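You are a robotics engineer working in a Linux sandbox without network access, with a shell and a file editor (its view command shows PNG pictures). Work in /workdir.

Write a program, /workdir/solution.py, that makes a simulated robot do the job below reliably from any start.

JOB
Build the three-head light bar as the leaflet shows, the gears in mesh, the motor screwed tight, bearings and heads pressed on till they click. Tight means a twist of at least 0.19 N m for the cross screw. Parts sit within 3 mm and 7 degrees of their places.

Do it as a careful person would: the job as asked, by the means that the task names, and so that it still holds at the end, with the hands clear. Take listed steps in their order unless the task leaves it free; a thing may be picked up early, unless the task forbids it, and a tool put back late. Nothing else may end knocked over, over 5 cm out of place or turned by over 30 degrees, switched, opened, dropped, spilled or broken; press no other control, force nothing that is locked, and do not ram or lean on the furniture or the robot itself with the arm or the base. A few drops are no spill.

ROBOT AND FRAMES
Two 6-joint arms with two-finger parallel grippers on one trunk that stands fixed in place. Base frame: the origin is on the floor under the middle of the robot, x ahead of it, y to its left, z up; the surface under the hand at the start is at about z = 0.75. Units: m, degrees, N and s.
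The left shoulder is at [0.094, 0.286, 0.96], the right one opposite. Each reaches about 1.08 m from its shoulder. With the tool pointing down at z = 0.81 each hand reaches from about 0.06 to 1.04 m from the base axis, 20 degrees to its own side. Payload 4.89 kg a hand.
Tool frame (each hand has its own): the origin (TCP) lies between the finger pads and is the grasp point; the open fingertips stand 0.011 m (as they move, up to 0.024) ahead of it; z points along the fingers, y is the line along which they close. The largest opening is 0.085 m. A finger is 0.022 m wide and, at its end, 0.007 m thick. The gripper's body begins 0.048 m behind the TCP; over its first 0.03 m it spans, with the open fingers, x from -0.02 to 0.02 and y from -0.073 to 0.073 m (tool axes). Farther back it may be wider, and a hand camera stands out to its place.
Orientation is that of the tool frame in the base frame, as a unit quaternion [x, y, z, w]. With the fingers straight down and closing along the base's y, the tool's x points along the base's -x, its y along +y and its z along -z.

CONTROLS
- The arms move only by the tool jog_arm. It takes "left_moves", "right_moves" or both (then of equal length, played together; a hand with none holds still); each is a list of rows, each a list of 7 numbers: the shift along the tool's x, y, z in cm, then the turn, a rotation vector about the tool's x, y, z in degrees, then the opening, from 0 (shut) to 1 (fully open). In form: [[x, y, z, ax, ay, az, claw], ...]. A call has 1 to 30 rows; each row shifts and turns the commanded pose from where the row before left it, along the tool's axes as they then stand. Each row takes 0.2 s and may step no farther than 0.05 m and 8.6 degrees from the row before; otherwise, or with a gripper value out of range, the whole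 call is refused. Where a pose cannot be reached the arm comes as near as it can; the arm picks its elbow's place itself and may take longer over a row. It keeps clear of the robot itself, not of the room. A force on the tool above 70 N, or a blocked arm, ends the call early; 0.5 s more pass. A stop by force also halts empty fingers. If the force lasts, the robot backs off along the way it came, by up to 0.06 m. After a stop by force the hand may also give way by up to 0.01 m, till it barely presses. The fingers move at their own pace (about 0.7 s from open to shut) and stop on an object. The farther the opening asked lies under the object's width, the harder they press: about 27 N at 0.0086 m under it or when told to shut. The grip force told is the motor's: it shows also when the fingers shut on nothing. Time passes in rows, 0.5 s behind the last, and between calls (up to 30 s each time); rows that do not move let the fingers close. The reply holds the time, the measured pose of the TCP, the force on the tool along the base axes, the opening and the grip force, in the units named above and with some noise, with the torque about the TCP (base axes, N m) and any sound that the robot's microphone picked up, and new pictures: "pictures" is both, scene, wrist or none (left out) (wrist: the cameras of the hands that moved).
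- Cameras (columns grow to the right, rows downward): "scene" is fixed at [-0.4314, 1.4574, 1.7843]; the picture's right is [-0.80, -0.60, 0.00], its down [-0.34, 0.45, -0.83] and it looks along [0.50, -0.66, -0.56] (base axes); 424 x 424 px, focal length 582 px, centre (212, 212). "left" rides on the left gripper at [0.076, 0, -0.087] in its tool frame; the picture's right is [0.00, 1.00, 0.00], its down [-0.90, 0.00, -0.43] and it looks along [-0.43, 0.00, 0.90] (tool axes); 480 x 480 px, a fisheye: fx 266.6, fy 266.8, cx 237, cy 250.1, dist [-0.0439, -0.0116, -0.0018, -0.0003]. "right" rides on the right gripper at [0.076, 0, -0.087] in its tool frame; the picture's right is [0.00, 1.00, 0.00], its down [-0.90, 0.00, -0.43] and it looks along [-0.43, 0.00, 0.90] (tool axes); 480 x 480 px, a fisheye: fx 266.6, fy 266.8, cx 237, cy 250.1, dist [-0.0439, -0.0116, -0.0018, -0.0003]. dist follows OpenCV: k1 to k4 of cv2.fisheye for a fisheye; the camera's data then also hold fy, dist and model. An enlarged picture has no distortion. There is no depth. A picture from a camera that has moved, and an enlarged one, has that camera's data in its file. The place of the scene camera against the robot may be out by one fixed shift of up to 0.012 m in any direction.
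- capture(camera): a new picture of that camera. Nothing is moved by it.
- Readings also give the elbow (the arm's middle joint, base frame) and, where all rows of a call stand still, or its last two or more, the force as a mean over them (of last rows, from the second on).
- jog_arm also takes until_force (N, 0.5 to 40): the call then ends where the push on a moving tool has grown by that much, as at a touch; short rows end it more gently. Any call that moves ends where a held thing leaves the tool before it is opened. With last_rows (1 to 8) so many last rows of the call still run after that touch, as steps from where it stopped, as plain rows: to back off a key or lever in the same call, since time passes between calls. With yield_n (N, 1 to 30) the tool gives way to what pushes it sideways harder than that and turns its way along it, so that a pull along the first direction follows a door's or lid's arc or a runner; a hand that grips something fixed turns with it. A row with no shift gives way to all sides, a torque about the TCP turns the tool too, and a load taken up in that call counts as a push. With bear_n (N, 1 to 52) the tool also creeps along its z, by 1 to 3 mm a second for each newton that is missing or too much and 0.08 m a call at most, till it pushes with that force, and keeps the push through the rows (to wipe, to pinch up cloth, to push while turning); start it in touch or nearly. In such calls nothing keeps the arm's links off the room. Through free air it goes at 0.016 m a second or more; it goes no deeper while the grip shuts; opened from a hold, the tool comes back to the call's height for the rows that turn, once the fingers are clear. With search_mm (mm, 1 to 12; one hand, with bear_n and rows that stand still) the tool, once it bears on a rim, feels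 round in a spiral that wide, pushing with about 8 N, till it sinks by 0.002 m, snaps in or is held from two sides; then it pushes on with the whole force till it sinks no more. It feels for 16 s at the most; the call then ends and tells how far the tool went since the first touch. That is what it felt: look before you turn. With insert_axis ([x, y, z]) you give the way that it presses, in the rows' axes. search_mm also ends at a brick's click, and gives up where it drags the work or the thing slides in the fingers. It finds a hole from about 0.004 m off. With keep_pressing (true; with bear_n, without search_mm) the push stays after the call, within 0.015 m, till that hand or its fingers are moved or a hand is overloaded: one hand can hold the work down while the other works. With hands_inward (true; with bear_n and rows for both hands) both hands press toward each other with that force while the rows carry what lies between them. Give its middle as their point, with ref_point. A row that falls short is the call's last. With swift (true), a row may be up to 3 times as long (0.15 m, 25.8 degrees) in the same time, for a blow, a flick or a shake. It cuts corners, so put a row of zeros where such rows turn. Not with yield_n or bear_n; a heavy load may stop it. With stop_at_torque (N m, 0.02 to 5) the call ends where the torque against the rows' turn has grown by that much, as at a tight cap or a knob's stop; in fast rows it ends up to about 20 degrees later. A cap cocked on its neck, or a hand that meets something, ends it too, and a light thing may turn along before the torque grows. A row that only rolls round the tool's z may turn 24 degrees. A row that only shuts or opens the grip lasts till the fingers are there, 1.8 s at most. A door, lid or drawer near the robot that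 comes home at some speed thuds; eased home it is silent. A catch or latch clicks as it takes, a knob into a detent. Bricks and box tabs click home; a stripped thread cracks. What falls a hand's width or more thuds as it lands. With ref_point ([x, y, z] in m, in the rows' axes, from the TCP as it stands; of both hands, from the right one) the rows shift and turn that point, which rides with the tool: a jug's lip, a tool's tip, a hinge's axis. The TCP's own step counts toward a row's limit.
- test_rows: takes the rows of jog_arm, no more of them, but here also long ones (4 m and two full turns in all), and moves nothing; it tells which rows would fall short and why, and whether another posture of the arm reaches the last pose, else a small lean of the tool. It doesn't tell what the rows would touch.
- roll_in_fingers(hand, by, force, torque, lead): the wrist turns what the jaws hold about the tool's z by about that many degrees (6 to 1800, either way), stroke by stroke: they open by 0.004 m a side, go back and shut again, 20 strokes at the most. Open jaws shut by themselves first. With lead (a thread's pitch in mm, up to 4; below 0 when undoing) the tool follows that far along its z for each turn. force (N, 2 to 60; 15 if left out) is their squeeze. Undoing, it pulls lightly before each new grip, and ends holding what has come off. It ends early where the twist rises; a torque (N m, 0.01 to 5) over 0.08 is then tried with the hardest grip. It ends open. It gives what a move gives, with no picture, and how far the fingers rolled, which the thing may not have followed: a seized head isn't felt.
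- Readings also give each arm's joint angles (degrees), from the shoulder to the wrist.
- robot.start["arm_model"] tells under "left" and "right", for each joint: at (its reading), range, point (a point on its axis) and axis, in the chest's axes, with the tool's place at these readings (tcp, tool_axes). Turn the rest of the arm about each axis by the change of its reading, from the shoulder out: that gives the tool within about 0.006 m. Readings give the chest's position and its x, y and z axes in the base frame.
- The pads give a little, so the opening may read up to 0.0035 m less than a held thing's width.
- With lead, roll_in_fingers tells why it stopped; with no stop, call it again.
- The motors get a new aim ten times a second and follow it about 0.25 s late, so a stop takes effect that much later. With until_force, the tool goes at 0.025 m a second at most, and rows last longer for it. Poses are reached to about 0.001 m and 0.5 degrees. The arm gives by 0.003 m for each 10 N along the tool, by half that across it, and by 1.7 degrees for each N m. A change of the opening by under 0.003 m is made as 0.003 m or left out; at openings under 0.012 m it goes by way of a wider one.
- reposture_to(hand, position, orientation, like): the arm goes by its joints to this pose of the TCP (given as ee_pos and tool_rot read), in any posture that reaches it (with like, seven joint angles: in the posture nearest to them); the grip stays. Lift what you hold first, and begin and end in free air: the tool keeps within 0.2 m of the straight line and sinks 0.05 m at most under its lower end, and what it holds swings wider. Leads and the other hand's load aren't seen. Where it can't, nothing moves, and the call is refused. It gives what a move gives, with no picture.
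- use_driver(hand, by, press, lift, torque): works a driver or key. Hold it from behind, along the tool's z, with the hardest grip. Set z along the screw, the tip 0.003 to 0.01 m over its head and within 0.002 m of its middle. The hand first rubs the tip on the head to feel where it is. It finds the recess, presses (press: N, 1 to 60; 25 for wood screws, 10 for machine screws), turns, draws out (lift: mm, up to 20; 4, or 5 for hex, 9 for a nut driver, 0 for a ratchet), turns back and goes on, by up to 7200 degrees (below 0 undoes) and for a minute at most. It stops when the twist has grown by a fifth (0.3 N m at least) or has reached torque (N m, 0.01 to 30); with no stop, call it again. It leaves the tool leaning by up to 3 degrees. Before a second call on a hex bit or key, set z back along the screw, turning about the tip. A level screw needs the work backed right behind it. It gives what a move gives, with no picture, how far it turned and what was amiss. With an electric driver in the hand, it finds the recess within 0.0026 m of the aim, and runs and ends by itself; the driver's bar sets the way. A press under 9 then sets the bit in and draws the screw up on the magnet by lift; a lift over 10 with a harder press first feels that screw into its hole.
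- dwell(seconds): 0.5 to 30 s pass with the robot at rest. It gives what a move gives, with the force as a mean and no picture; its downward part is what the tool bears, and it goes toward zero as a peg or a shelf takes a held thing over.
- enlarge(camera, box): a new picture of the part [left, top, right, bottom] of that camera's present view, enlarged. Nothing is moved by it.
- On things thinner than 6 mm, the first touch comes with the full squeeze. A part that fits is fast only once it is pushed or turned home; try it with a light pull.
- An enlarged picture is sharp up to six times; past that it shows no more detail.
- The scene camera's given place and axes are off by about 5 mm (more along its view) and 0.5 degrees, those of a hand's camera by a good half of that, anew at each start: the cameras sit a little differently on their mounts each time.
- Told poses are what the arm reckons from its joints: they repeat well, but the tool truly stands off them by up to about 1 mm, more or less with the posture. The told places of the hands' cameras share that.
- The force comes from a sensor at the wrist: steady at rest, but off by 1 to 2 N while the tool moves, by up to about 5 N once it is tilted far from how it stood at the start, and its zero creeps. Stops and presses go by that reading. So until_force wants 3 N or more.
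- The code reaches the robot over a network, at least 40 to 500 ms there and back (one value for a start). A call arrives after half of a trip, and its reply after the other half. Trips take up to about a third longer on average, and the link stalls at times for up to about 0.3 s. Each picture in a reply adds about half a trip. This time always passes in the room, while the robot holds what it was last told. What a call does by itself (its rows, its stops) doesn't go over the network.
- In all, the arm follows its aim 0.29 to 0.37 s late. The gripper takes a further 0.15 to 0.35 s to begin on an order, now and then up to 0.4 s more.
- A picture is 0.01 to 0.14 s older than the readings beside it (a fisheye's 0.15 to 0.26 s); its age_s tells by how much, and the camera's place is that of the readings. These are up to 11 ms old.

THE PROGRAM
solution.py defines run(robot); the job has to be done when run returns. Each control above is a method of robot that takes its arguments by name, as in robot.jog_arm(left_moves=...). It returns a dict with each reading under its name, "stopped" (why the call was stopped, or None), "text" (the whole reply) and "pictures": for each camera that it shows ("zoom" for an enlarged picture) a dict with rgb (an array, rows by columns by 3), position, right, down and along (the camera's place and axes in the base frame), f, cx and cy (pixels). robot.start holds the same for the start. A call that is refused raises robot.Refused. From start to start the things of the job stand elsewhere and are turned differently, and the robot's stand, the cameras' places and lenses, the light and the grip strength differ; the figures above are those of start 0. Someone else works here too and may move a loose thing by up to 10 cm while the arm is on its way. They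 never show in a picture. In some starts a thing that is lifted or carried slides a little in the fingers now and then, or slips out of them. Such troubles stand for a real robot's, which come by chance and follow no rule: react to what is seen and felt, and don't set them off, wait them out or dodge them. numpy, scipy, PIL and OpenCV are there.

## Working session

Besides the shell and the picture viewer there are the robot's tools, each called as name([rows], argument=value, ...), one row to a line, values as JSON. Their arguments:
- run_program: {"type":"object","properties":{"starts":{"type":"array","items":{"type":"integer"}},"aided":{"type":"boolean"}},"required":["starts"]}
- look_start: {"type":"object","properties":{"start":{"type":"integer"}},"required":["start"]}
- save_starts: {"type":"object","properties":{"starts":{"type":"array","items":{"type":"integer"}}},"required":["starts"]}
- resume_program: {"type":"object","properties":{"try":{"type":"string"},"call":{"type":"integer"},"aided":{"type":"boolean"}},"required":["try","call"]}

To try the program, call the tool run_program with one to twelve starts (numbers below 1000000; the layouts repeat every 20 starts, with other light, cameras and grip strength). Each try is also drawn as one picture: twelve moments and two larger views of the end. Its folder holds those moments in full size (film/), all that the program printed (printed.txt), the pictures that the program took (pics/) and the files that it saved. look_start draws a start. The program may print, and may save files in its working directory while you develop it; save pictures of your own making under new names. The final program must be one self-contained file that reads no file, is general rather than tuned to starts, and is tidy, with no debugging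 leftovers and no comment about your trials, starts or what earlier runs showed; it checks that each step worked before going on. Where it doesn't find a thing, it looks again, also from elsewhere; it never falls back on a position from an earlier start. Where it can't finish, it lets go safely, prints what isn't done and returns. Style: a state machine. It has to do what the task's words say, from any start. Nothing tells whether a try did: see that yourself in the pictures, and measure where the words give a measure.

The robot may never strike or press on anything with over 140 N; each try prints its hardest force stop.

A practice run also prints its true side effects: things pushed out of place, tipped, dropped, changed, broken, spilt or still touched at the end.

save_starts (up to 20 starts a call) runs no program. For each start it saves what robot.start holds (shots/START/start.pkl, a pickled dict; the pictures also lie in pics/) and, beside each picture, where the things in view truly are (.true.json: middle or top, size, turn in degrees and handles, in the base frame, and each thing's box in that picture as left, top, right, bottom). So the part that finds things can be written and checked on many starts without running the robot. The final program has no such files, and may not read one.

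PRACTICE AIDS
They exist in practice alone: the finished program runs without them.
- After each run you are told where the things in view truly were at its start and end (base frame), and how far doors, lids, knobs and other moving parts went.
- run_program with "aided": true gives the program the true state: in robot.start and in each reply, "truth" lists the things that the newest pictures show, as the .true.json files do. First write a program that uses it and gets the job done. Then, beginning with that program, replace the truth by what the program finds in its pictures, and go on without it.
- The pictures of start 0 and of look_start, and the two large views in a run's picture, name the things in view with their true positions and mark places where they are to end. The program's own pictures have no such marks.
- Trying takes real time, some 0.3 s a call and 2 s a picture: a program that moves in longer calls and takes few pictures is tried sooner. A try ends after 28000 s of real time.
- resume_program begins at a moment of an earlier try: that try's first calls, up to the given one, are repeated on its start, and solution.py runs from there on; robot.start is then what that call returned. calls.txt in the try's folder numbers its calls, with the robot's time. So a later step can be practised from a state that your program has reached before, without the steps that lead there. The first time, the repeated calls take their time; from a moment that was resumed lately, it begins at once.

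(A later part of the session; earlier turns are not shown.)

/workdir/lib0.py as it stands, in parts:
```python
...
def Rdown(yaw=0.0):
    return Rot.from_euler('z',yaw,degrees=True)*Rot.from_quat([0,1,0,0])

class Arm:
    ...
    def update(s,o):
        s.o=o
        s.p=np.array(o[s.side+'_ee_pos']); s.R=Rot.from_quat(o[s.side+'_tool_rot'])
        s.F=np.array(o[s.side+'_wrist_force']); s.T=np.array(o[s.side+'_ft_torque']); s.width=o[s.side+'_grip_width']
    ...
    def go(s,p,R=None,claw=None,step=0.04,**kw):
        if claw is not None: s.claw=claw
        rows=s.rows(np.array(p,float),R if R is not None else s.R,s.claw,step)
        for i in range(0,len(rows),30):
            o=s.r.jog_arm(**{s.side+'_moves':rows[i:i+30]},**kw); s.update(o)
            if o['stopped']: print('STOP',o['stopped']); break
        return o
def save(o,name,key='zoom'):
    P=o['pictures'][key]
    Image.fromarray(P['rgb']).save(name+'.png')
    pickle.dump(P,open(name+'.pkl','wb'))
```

```bash
cd /workdir; ls -R runs/002_start0; cut -c1-600 runs/002_start0/printed.txt; cat runs/002_start0/calls.txt
```

```text
runs/002_start0:
calls.txt
film
film.png
left_a.pkl
left_a.png
left_z.pkl
left_z.png
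pics
printed.txt
scene_leaf.pkl
scene_leaf.png
solution.py

runs/002_start0/film:
00_0s.png
01_0s.png
02_0s.png
03_0s.png
04_0s.png
05_0s.png
06_3s.png
07_3s.png
08_3s.png
09_3s.png
10_3s.png
11_3s.png

runs/002_start0/pics:
000_left.json
000_left.png
000_right.json
000_right.png
000_scene.json
000_scene.png
001_zoom.json
001_zoom.png
003_left.json
003_left.png
004_zoom.json
004_zoom.png
[{'name': 'short bar chassis', 'centre': [0.563, 0.255, 0.783], 'size': [0.368, 0.104, 0.067], 'yaw': -89.0, 'tilt': 0, 'foot_top_z': [0.75, 0.817]}, {'name': 'geared spindle', 'centre': [0.81, 0.548, 0.785], 'size': [0.061, 0.061, 0.07], 'yaw': 124.0, 'tilt': 0, 'foot_top_z': [0.75, 0.82]}, {'name': 'geared spindle', 'centre': [0.439, 0.401, 0.785], 'size': [0.061, 0.061, 0.07], 'yaw': 64.0, 'tilt': 0, 'foot_top_z': [0.75, 0.82]}, {'name': 'geared spindle', 'centre': [0.42, 0.533, 0.785], 'size': [0.061, 0.061, 0.07], 'yaw': -135.0, 'tilt': 0, 'foot_top_z': [0.75, 0.82]}, {'name': 'idler gear
3.03 times; it has an f, cx and cy of its own
{'position': array([-0.4314,  1.4574,  1.7843]), 'right': array([-0.7985, -0.6021,  0.    ]), 'down': array([-0.3364,  0.4461, -0.8293]), 'along': array([ 0.4993, -0.6622, -0.5587]), 'f': 1764.0, 'cx': 490.6, 'cy': 430.1, 'age_s': 0.014, 'rgb': (424, 424, 3)}
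time_s: 2.6
left_ee_pos: [0.7201, 0.22, 0.9691]
left_tool_rot: [-0.001, 0.924, -0.001, 0.382]
left_wrist_force: [-0.2, 0.6, -1.4]
left_ft_torque: [-0.11, -0.2, -0.09]
left_grip_width: 0.0852
left_finger_force: 0.0
left_joint angles: [7.5, 23.0, 0.0, 112.7, 180.4, 95.3, 5.5]
left_elbow: [0.2242, 0.3911, 1.351]
right_ee_pos: [0.6069, -0.2003, 0.9989]
right_tool_rot: [0.0, 1.0, 0.0, 0.0]
right_wrist_force: [0.1, 0.0, 0.5]
right_ft_torque: [0.0, 0.02, 0.01]
right_grip_width: 0.0852
right_finger_force: 0.0
right_joint angles: [8.7, 14.2, 0.0, 95.3, 109.5, 90.0, 8.7]
right_elbow: [0.1618, -0.397, 1.3721]
left joints allow a turn about the tool's z of: [180.0, -170.0]
chest position: [0.0, 0.0002, 0.9599]
chest axes: [[1.0, -0.0001, 0.0], [0.0001, 1.0, 0.0], [0.0, 0.0, 1.0]]
taken
0.56 times; it has an f, cx and cy of its own
{'position': array([0.6044, 0.2199, 0.9771]), 'right': array([-0.0018,  1.    , -0.0025]), 'down': array([0.3331, 0.0029, 0.9429]), 'along': array([ 9.429e-01,  9.000e-04, -3.331e-01]), 'f': 149.0, 'cx': 160.2, 'cy': 319.4, 'age_s': 0.195, 'rgb': (480, 480, 3)}
[{'name': 'short bar chassis', 'centre': [0.563, 0.255, 0.783], 'size': [0.368, 0.104, 0.067], 'yaw': -89.0, 'tilt': 0, 'foot_top_z': [0.75, 0.817]}, {'name': 'geared spindle', 'centre': [0.81, 0.548, 0.785], 'size': [0.061, 0.061, 0.07], 'yaw': 124.0, 'tilt': 0, 'foot_top_z': [0.75, 0.82]}, {'name': 'geared spindle', 'centre': [0.439, 0.401, 0.785], 'size': [0.061, 0.061, 0.07], 'yaw': 64.0, 'tilt': 0, 'foot_top_z': [0.75, 0.82]}, {'name': 'geared spindle', 'centre': [0.42, 0.533, 0.785], 'size': [0.061, 0.061, 0.07], 'yaw': -135.0, 'tilt': 0, 'foot_top_z': [0.75, 0.82]}, {'name': 'idler gear
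1 0.1 s enlarge
2 2.6 s jog_arm
3 2.8 s capture
4 3.1 s enlarge
```

View /workdir/runs/002_start0/left_a.png

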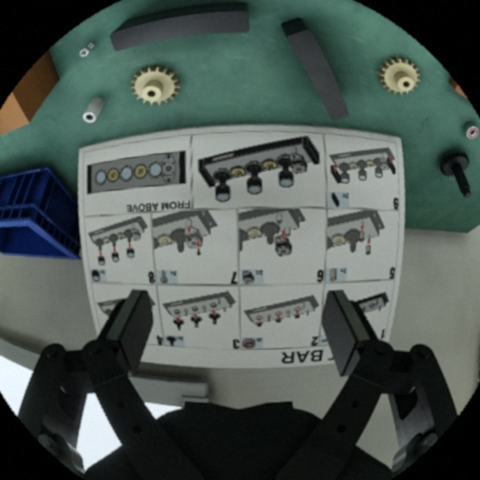

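View /workdir/runs/002_start0/left_z.png

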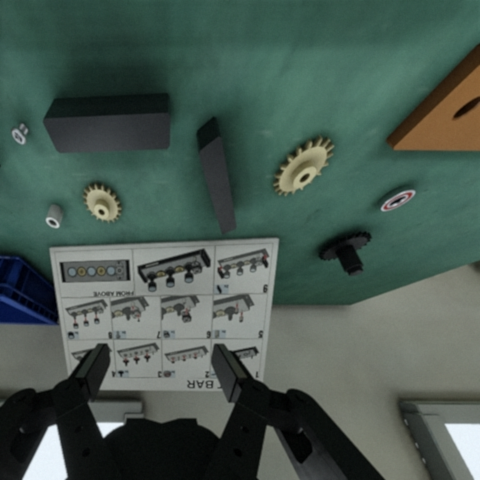

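View /workdir/runs/002_start0/film.png

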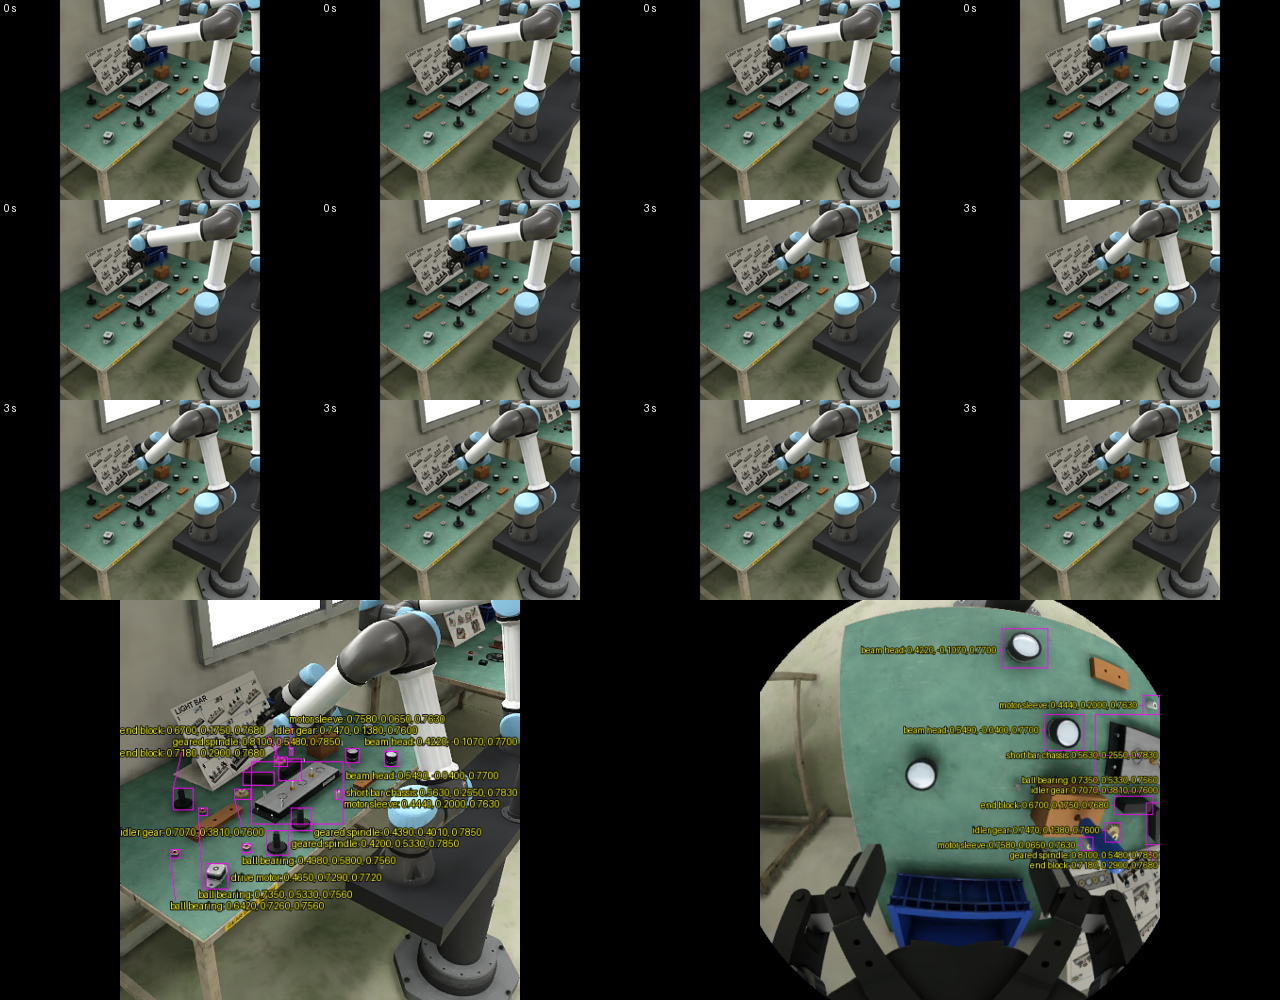

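```bash
cd /workdir; cat > exp1.py <<'E'
def run(robot):
    L=Arm(robot,'left'); R=Arm(robot,'right')
    Rt=Rot.from_euler('y',-45,degrees=True)*Rdown(0)
    o=L.go([0.72,0.22,0.97],Rt)
    def z(n,b):
        o=robot.enlarge(camera='left',box=b); save(o,n); P=o['pictures']['zoom']; print(n,b,o['text'],P['f'],P['cx'],P['cy'],P['along'],P['rgb'].shape)
    z('above',[80,120,195,235]); z('full',[192,110,325,243]); z('s9',[322,130,408,216])
    z('s8',[78,208,158,288]); z('s7',[150,203,240,293]); z('s6',[236,200,328,292]); z('s5',[322,205,406,289])
    Rt=Rot.from_euler('y',-65,degrees=True)*Rdown(0)
    o=L.go([0.74,0.22,1.01],Rt)
    o=robot.capture(camera='left'); save(o,'left_a','left')
    z('s4',[78,180,168,270]); z('s3',[150,180,245,275]); z('s2',[230,180,325,275]); z('s1',[310,180,400,270])
    z('top',[140,150,340,350])
E
cat lib0.py exp1.py > solution.py
```

```text
(no output)
```

run_program(starts=[0], aided=true)

```text
start 0: the program ran to its end; ended at 8 s after 15 calls; force stops 0; side effects: none; picture: runs/003_start0/film.png
truly, at the start (base frame, m): short bar chassis middle [0.563, 0.255, 0.783], turned -89.0 degrees; geared spindle middle [0.81, 0.548, 0.785], turned 124.0 degrees; geared spindle middle [0.439, 0.401, 0.785], turned 64.0 degrees; geared spindle middle [0.42, 0.533, 0.785], turned -135.0 degrees; idler gear middle [0.707, 0.381, 0.76], turned -46.0 degrees; motor sleeve middle [0.444, 0.2, 0.763], turned 49.0 degrees; end block middle [0.718, 0.29, 0.768], turned -57.0 degrees; idler gear middle [0.747, 0.138, 0.76], turned -29.0 degrees; motor sleeve middle [0.758, 0.065, 0.763], turned -44.0 degrees; end block middle [0.67, 0.175, 0.768], turned 2.0 degrees; drive motor middle [0.465, 0.729, 0.772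], turned -157.0 degrees; ball bearing middle [0.498, 0.58, 0.756], turned -11.0 degrees; beam head middle [0.422, -0.107, 0.77], turned 120.0 degrees; ball bearing middle [0.735, 0.533, 0.756], turned -36.0 degrees; beam head middle [0.549, -0.04, 0.77], turned -2.0 degrees; ball bearing middle [0.642, 0.726, 0.756], turned -75.0 degrees
truly, at the end (base frame, m): short bar chassis middle [0.563, 0.255, 0.783], turned -89.0 degrees; geared spindle middle [0.81, 0.548, 0.785], turned 124.0 degrees; geared spindle middle [0.439, 0.401, 0.785], turned 64.0 degrees; geared spindle middle [0.42, 0.533, 0.785], turned -135.0 degrees; idler gear middle [0.707, 0.381, 0.76], turned -46.0 degrees; motor sleeve middle [0.444, 0.2, 0.763], turned 49.0 degrees; end block middle [0.718, 0.29, 0.768], turned -57.0 degrees; idler gear middle [0.747, 0.138, 0.76], turned -29.0 degrees; motor sleeve middle [0.758, 0.065, 0.763], turned -44.0 degrees; end block middle [0.67, 0.175, 0.768], turned 2.0 degrees; drive motor middle [0.465, 0.729, 0.772], turned -157.0 degrees; ball bearing middle [0.498, 0.58, 0.756], turned -11.0 degrees; beam head middle [0.422, -0.107, 0.77], turned 120.0 degrees; ball bearing middle [0.735, 0.533, 0.756], turned -36.0 degrees; beam head middle [0.549, -0.04, 0.77], turned -2.0 degrees; ball bearing middle [0.642, 0.726, 0.756], turned -75.0 degrees
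above [80, 120, 195, 235] 2.91 times; it has an f, cx and cy of its own 776.0 603.4 511.8 [ 9.426e-01 -9.000e-04 -3.340e-01] (480, 480, 3)
full [192, 110, 325, 243] 3.03 times; it has an f, cx and cy of its own 808.3 159.6 501.5 [ 0.9431 -0.0013 -0.3324] (480, 480, 3)
s9 [322, 130, 408, 216] 3.40 times; it has an f, cx and cy of its own 907.5 -303.4 575.4 [ 0.9432 -0.0012 -0.3323] (480, 480, 3)
s8 [78, 208, 158, 288] 4.54 times; it has an f, cx and cy of its own 1209.2 850.7 251.3 [ 0.9432 -0.0012 -0.3323] (480, 480, 3)
s7 [150, 203, 240, 293] 5.05 times; it has an f, cx and cy of its own 1347.5 464.2 251.3 [ 0.9431 -0.0012 -0.3323] (480, 480, 3)
s6 [236, 200, 328, 292] 4.92 times; it has an f, cx and cy of its own 1311.5 4.5 261.8 [ 0.9431 -0.0012 -0.3323] (480, 480, 3)
s5 [322, 205, 406, 289] 4.14 times; it has an f, cx and cy of its own 1103.2 -366.4 255.7 [ 0.9431 -0.0012 -0.3323] (480, 480, 3)
s4 [78, 180, 168, 270] 3.97 times; it has an f, cx and cy of its own 1058.1 761.3 361.4 [ 1.     -0.0011  0.0083] (480, 480, 3)
s3 [150, 180, 245, 275] 4.73 times; it has an f, cx and cy of its own 1260.0 440.8 356.0 [ 1.     -0.0012  0.0084] (480, 480, 3)
s2 [230, 180, 325, 275] 4.72 times; it has an f, cx and cy of its own 1258.3 33.5 355.6 [ 1.     -0.0012  0.0083] (480, 480, 3)
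s1 [310, 180, 400, 270] 3.89 times; it has an f, cx and cy of its own 1038.1 -293.5 360.2 [ 1.     -0.0012  0.0084] (480, 480, 3)
top [140, 150, 340, 350] 2.13 times; it has an f, cx and cy of its own 567.1 231.8 240.1 [ 1.     -0.0012  0.0084] (480, 480, 3)
```

```bash
cd /workdir; cat > mont.py <<'E'
import sys,numpy as np,cv2
from PIL import Image
# usage: mont.py out cols rot size files...
out=sys.argv[1]; cols=int(sys.argv[2]); rot=int(sys.argv[3]); sz=int(sys.argv[4]); fs=sys.argv[5:]
ims=[]
for f in fs:
    a=np.array(Image.open(f).convert('RGB'))
    if rot: a=a[::-1,::-1]
    a=cv2.resize(a,(sz,sz),interpolation=cv2.INTER_CUBIC if sz>a.shape[0] else cv2.INTER_AREA).copy()
    cv2.putText(a,f.split('/')[-1][:-4],(3,14),0,0.5,(255,255,0),1)
    ims.append(a)
while len(ims)%cols: ims.append(np.zeros_like(ims[0]))
Image.fromarray(np.vstack([np.hstack(ims[i:i+cols]) for i in range(0,len(ims),cols)])).save(out)
E
cd runs/003_start0; python3 ../../mont.py ../../tmp/a.png 3 1 560 s1.png s2.png s3.png s4.png s5.png s6.png;  python3 ../../mont.py ../../tmp/b.png 3 1 560 s7.png s8.png s9.png full.png above.png left_a.png
```

```text
(no output)
```

View /workdir/tmp/a.png

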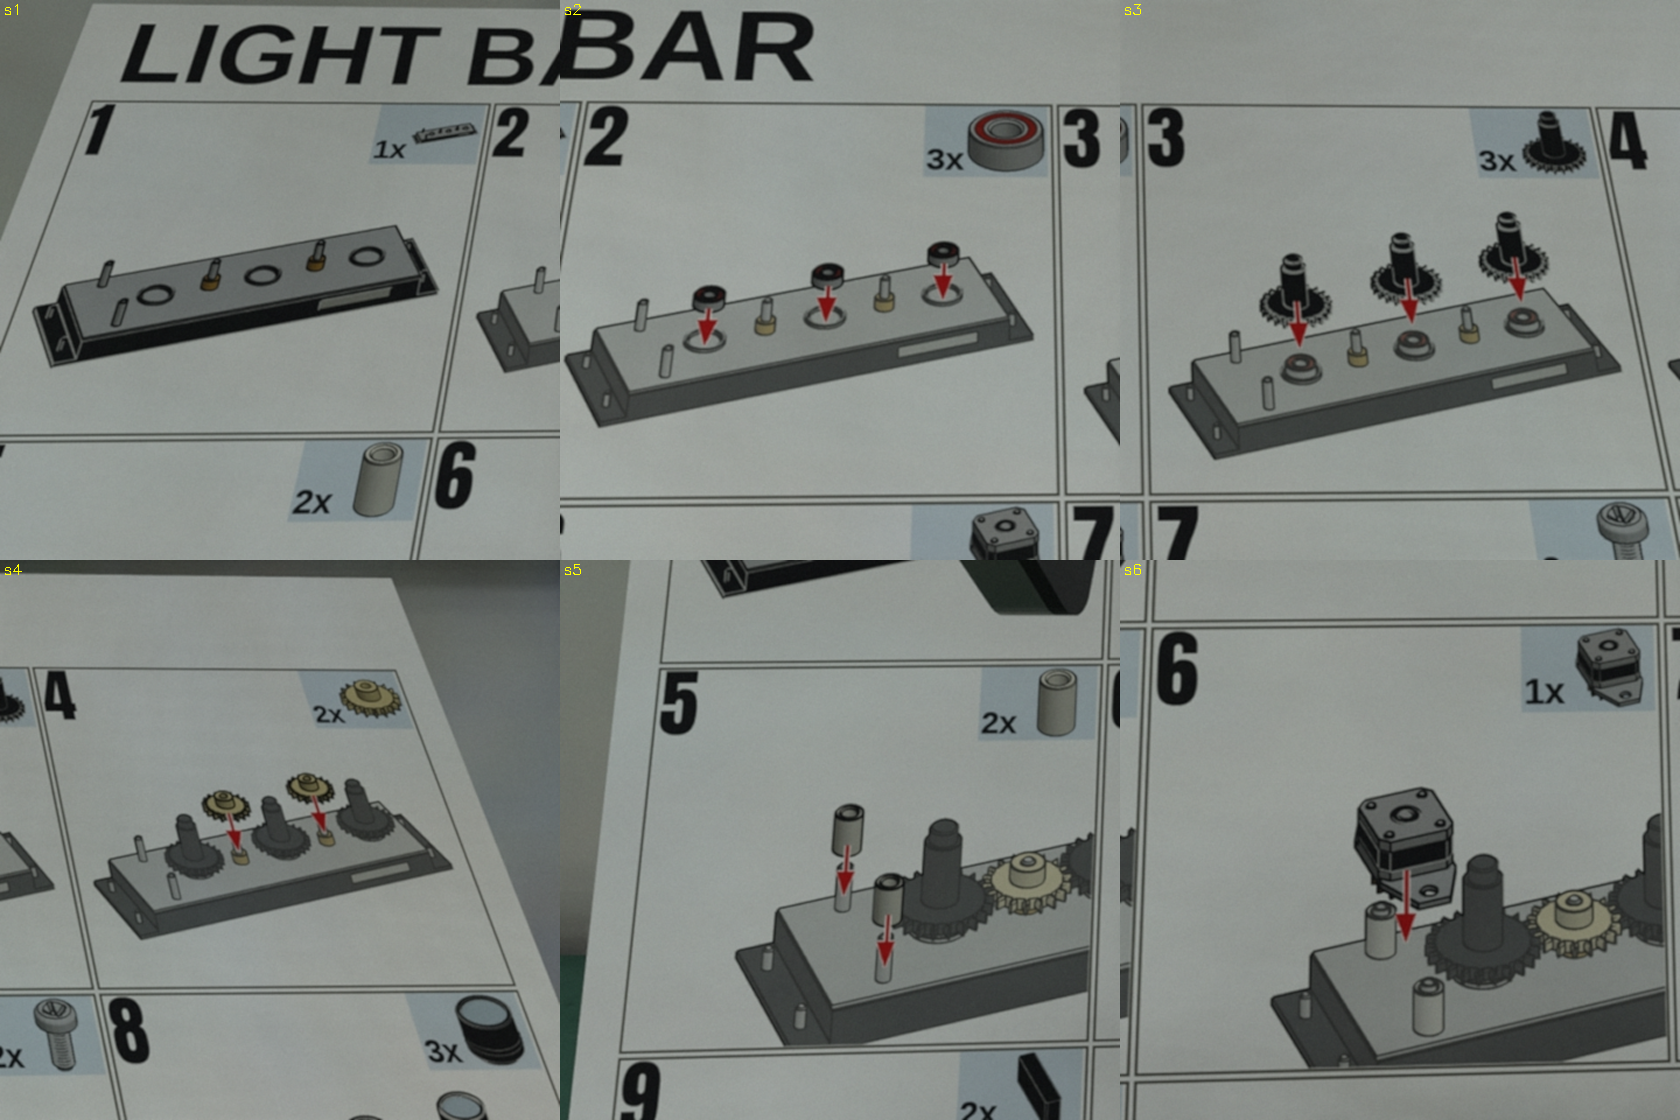

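View /workdir/tmp/b.png

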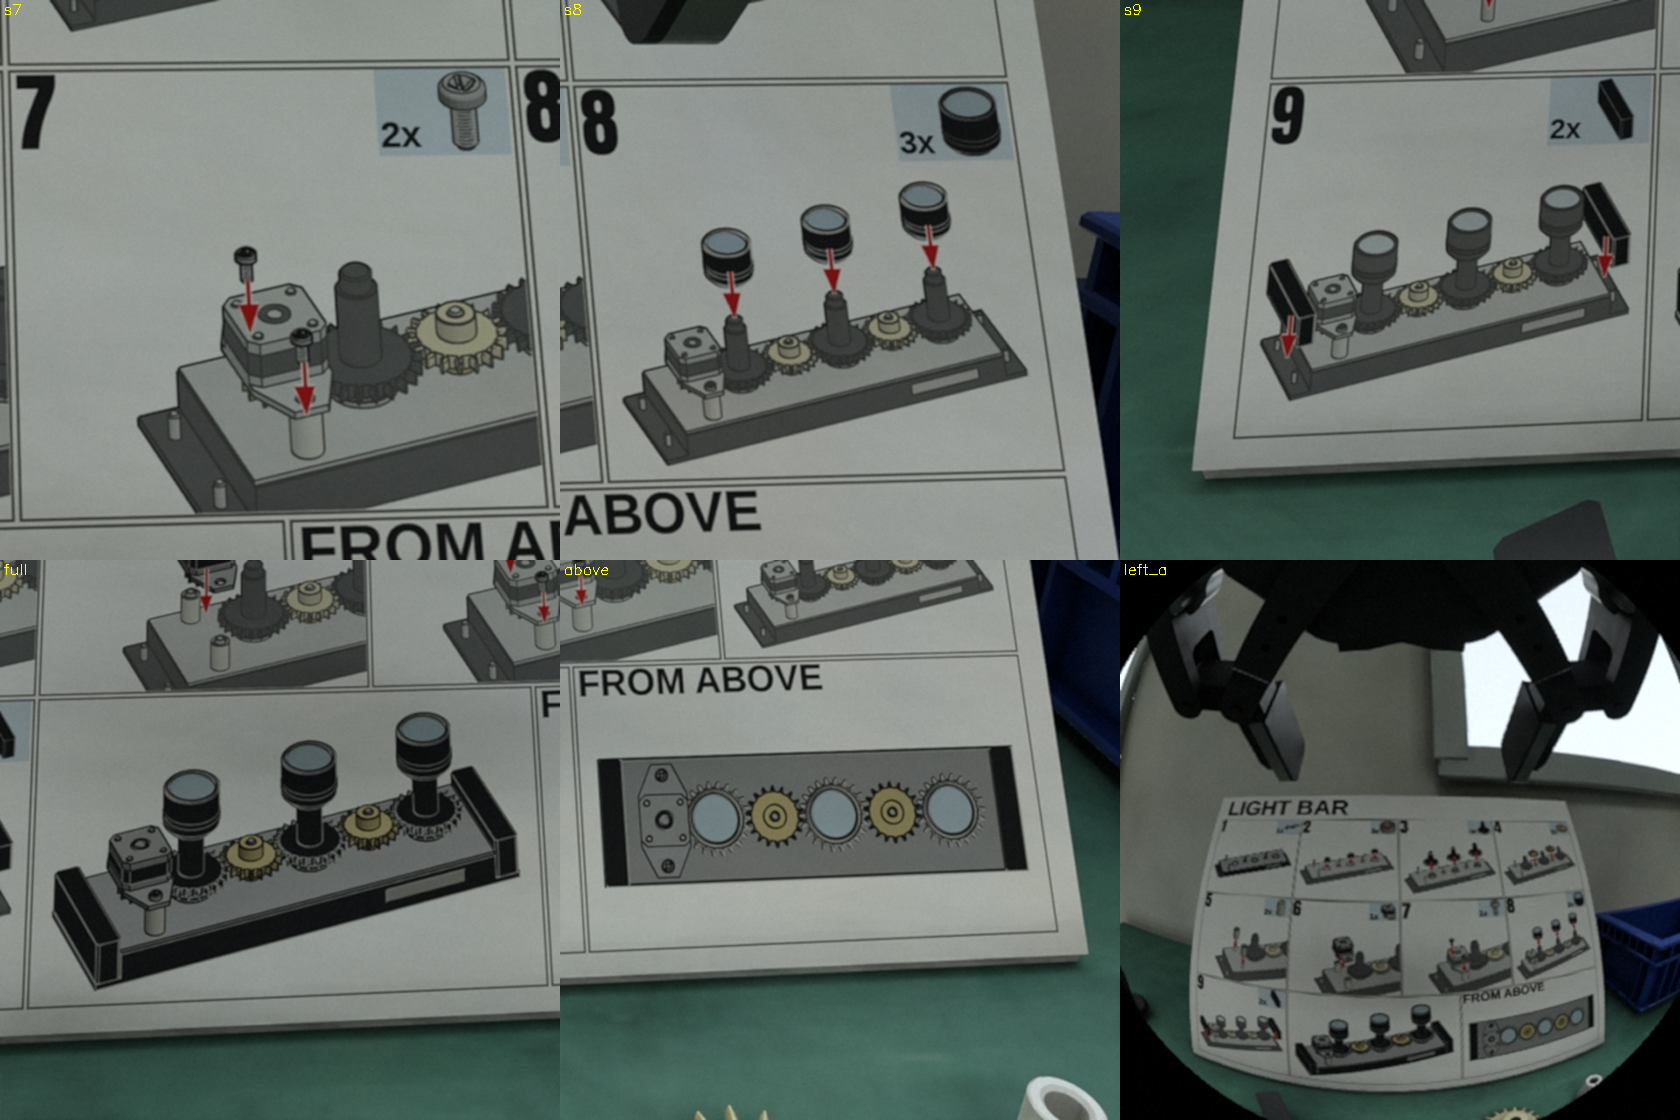

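```bash
cd /workdir
cat > tmp/mont2.py <<'E'
import pickle,numpy as np,cv2,sys
from PIL import Image
for grp in range(2):
    ims=[]
    for s in range(4+grp*8,4+grp*8+8):
        S=pickle.load(open(f'shots/{s}/start.pkl','rb'))
        a=np.hstack([S['pictures'][c]['rgb'][:380] for c in ('right','left')]).copy()
        cv2.putText(a,str(s),(3,24),0,1,(255,255,0),2)
        ims.append(a)
    Image.fromarray(np.vstack([np.hstack(ims[i:i+2]) for i in range(0,8,2)])).save(f'tmp/m{grp}.png')
E
python3 tmp/mont2.py
```

```text
(no output)
```

View /workdir/tmp/m0.png

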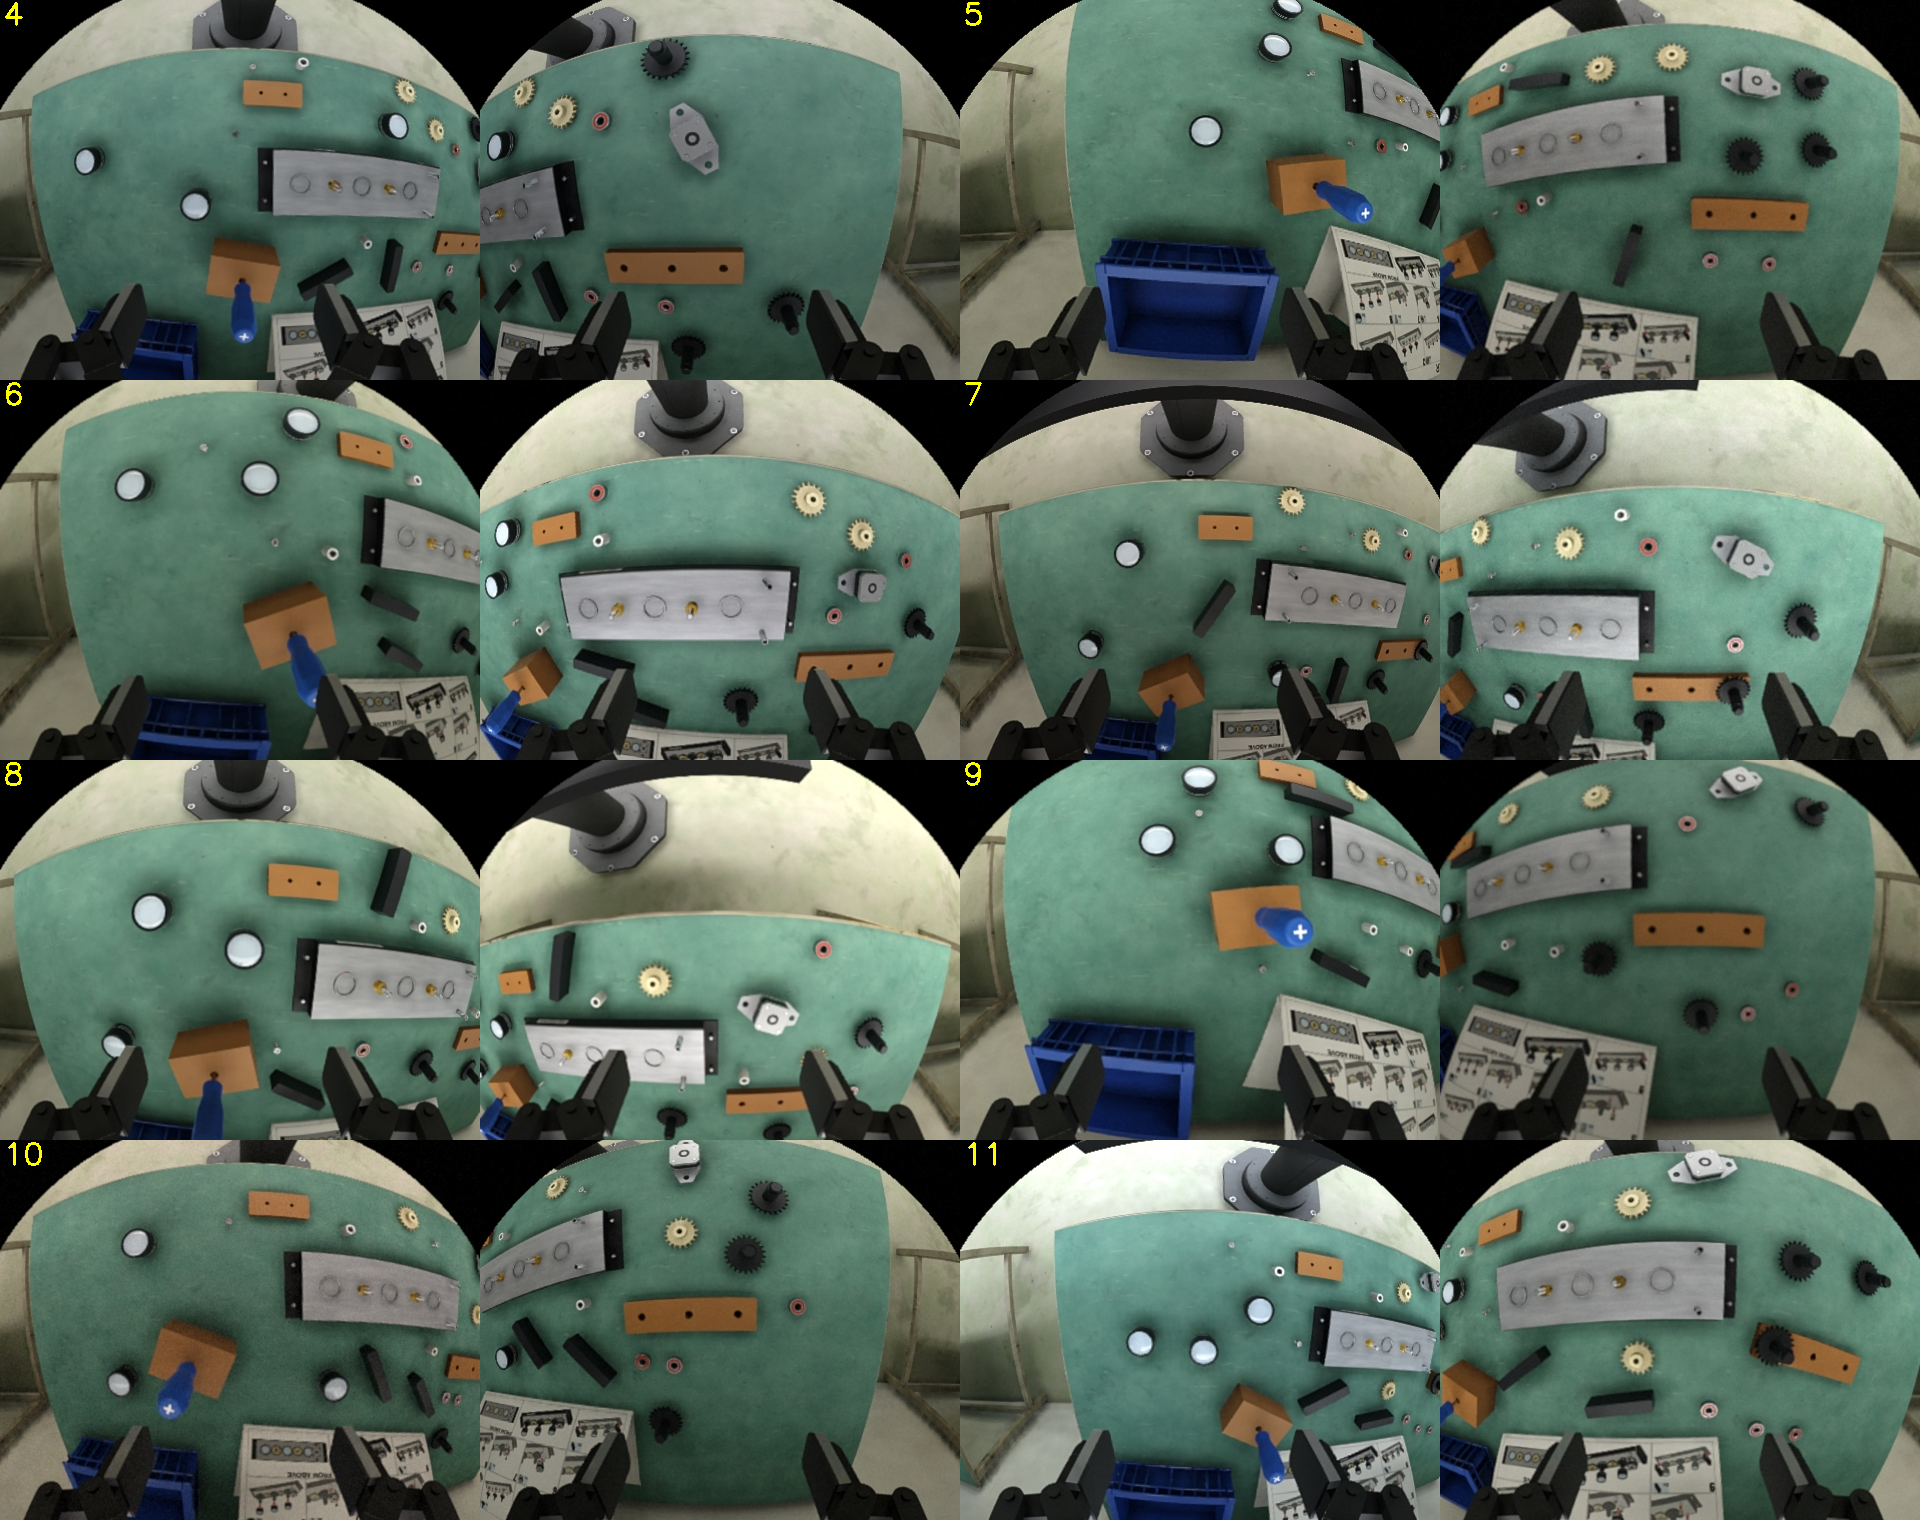

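View /workdir/tmp/m1.png

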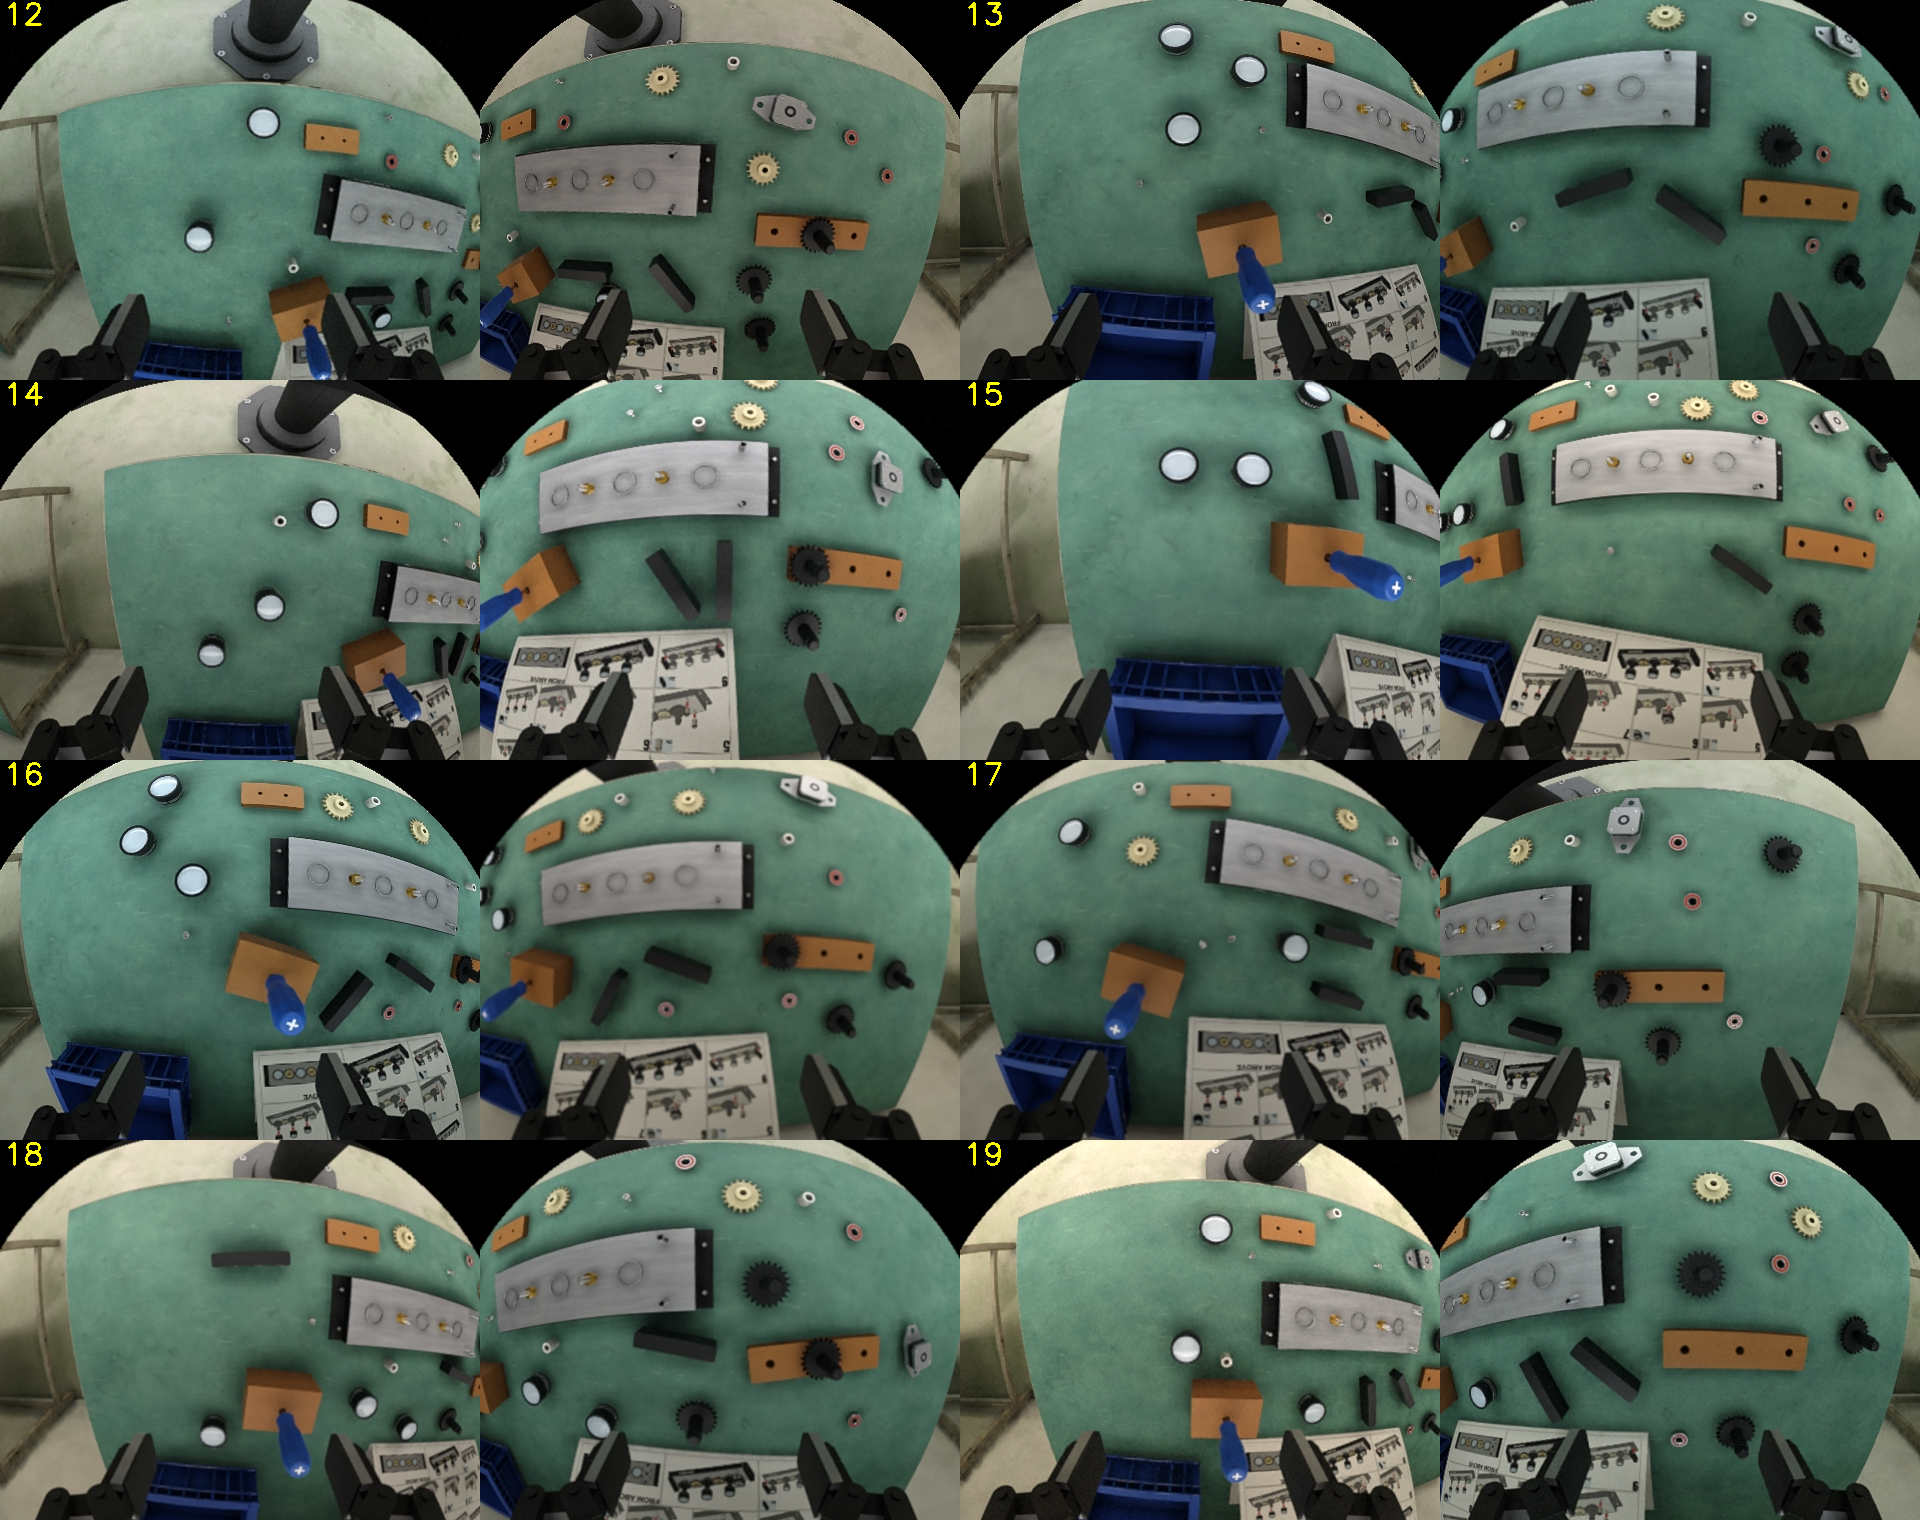

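```bash
cd /workdir; cat >> lib0.py <<'E'
def project(P,X):
    X=np.atleast_2d(X)-P['position']
    x,y,z=X@P['right'],X@P['down'],X@P['along']
    if P.get('model')=='fisheye':
        r=np.hypot(x,y)+1e-12; t=np.arctan2(r,z); k=P['dist']
        td=t*(1+k[0]*t**2+k[1]*t**4+k[2]*t**6+k[3]*t**8)
        return np.c_[P['cx']+P['f']*td*x/r,P['cy']+P['fy']*td*y/r]
    return np.c_[P['cx']+P['f']*x/z,P['cy']+P['f']*y/z]
def camnow(A):
    P0=A.r.start['pictures'][A.side]
    p0=np.array(A.r.start[A.side+'_ee_pos']); R0=Rot.from_quat(A.r.start[A.side+'_tool_rot'])
    D=A.R*R0.inv()
    P=dict(P0); P['position']=A.p+D.apply(P0['position']-p0)
    for k in ('right','down','along'): P[k]=D.apply(P0[k])
    return P
def zoom(A,X,rad,name=None):
    P=camnow(A); X=np.array(X,float)
    c=project(P,X)[0]; h=P['f']*rad/np.linalg.norm(X-P['position'])
    b=[int(round(v)) for v in np.clip([c[0]-h,c[1]-h,c[0]+h,c[1]+h],0,480)]
    o=A.r.enlarge(camera=A.side,box=b)
    Z=o['pictures']['zoom']; Z['tp']=A.p.copy(); Z['tq']=A.R.as_quat(); Z['box']=b
    if name: save(o,name)
    return Z
def still(A,n=2,**kw):
    o=A.r.jog_arm(**{A.side+'_moves':[[0,0,0,0,0,0,A.claw]]*n},**kw); A.update(o); return o
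def extra(o):
    return [l for l in o['text'].split('\n') if not l.startswith(('left_','right_','chest','time_s','left joints allow','right joints allow'))]
def rep(A,tag=''):
    print(tag,'t',A.o['time_s'],'p',A.p.round(4),'F',A.F,'T',A.T,'w',A.width,'g',A.o[A.side+'_finger_force'],extra(A.o))
E
cat > exp1.py <<'E'
def run(robot):
    L=Arm(robot,'left'); R=Arm(robot,'right')
    def look(A,name,X,rad,yaw=0,h=0.09):
        X=np.array(X)
        d=Rot.from_euler('z',yaw,degrees=True).apply([1,0,0])
        A.go([A.p[0],A.p[1],max(A.p[2],0.92)])
        A.go(np.r_[(X+0.076*d)[:2],0.92],Rdown(yaw))
        A.go(np.r_[(X+0.076*d)[:2],0.75+h]); still(A); rep(A,name)
        zoom(A,X,rad,name+'_top')
        # oblique
        Rt=Rot.from_euler('z',yaw,degrees=True)*Rot.from_euler('y',-30,degrees=True)*Rdown(0)
        A.go(np.r_[(X-0.10*d)[:2],0.845],Rt); still(A); rep(A,name)
        zoom(A,X,rad,name+'_side')
    look(L,'spindle',[0.81,0.548,0.785],0.045)
    look(L,'bearing',[0.642,0.726,0.756],0.02)
    look(L,'motor',[0.465,0.729,0.772],0.055,yaw=23)
    look(L,'idler',[0.707,0.381,0.76],0.032)
    look(L,'block',[0.718,0.29,0.768],0.06)
    look(L,'sleeve',[0.444,0.2,0.763],0.02,yaw=-60)
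    look(L,'posts',[0.563,0.385,0.79],0.06,yaw=-80)
    look(L,'mid',[0.563,0.28,0.79],0.07,yaw=-20)
    print(L.o.keys())
    o=robot.capture(camera='left'); print(o.keys())
    o=robot.enlarge(camera='left',box=[200,200,260,230]); print(o.keys(),o['pictures']['zoom']['rgb'].shape,o['text'])
    o=robot.enlarge(camera='left',box=[200.5,200.2,220.1,220]); print(o.keys(),o['pictures']['zoom']['rgb'].shape,o['text'])
E
cat lib0.py exp1.py > solution.py
```

```text
(no output)
```

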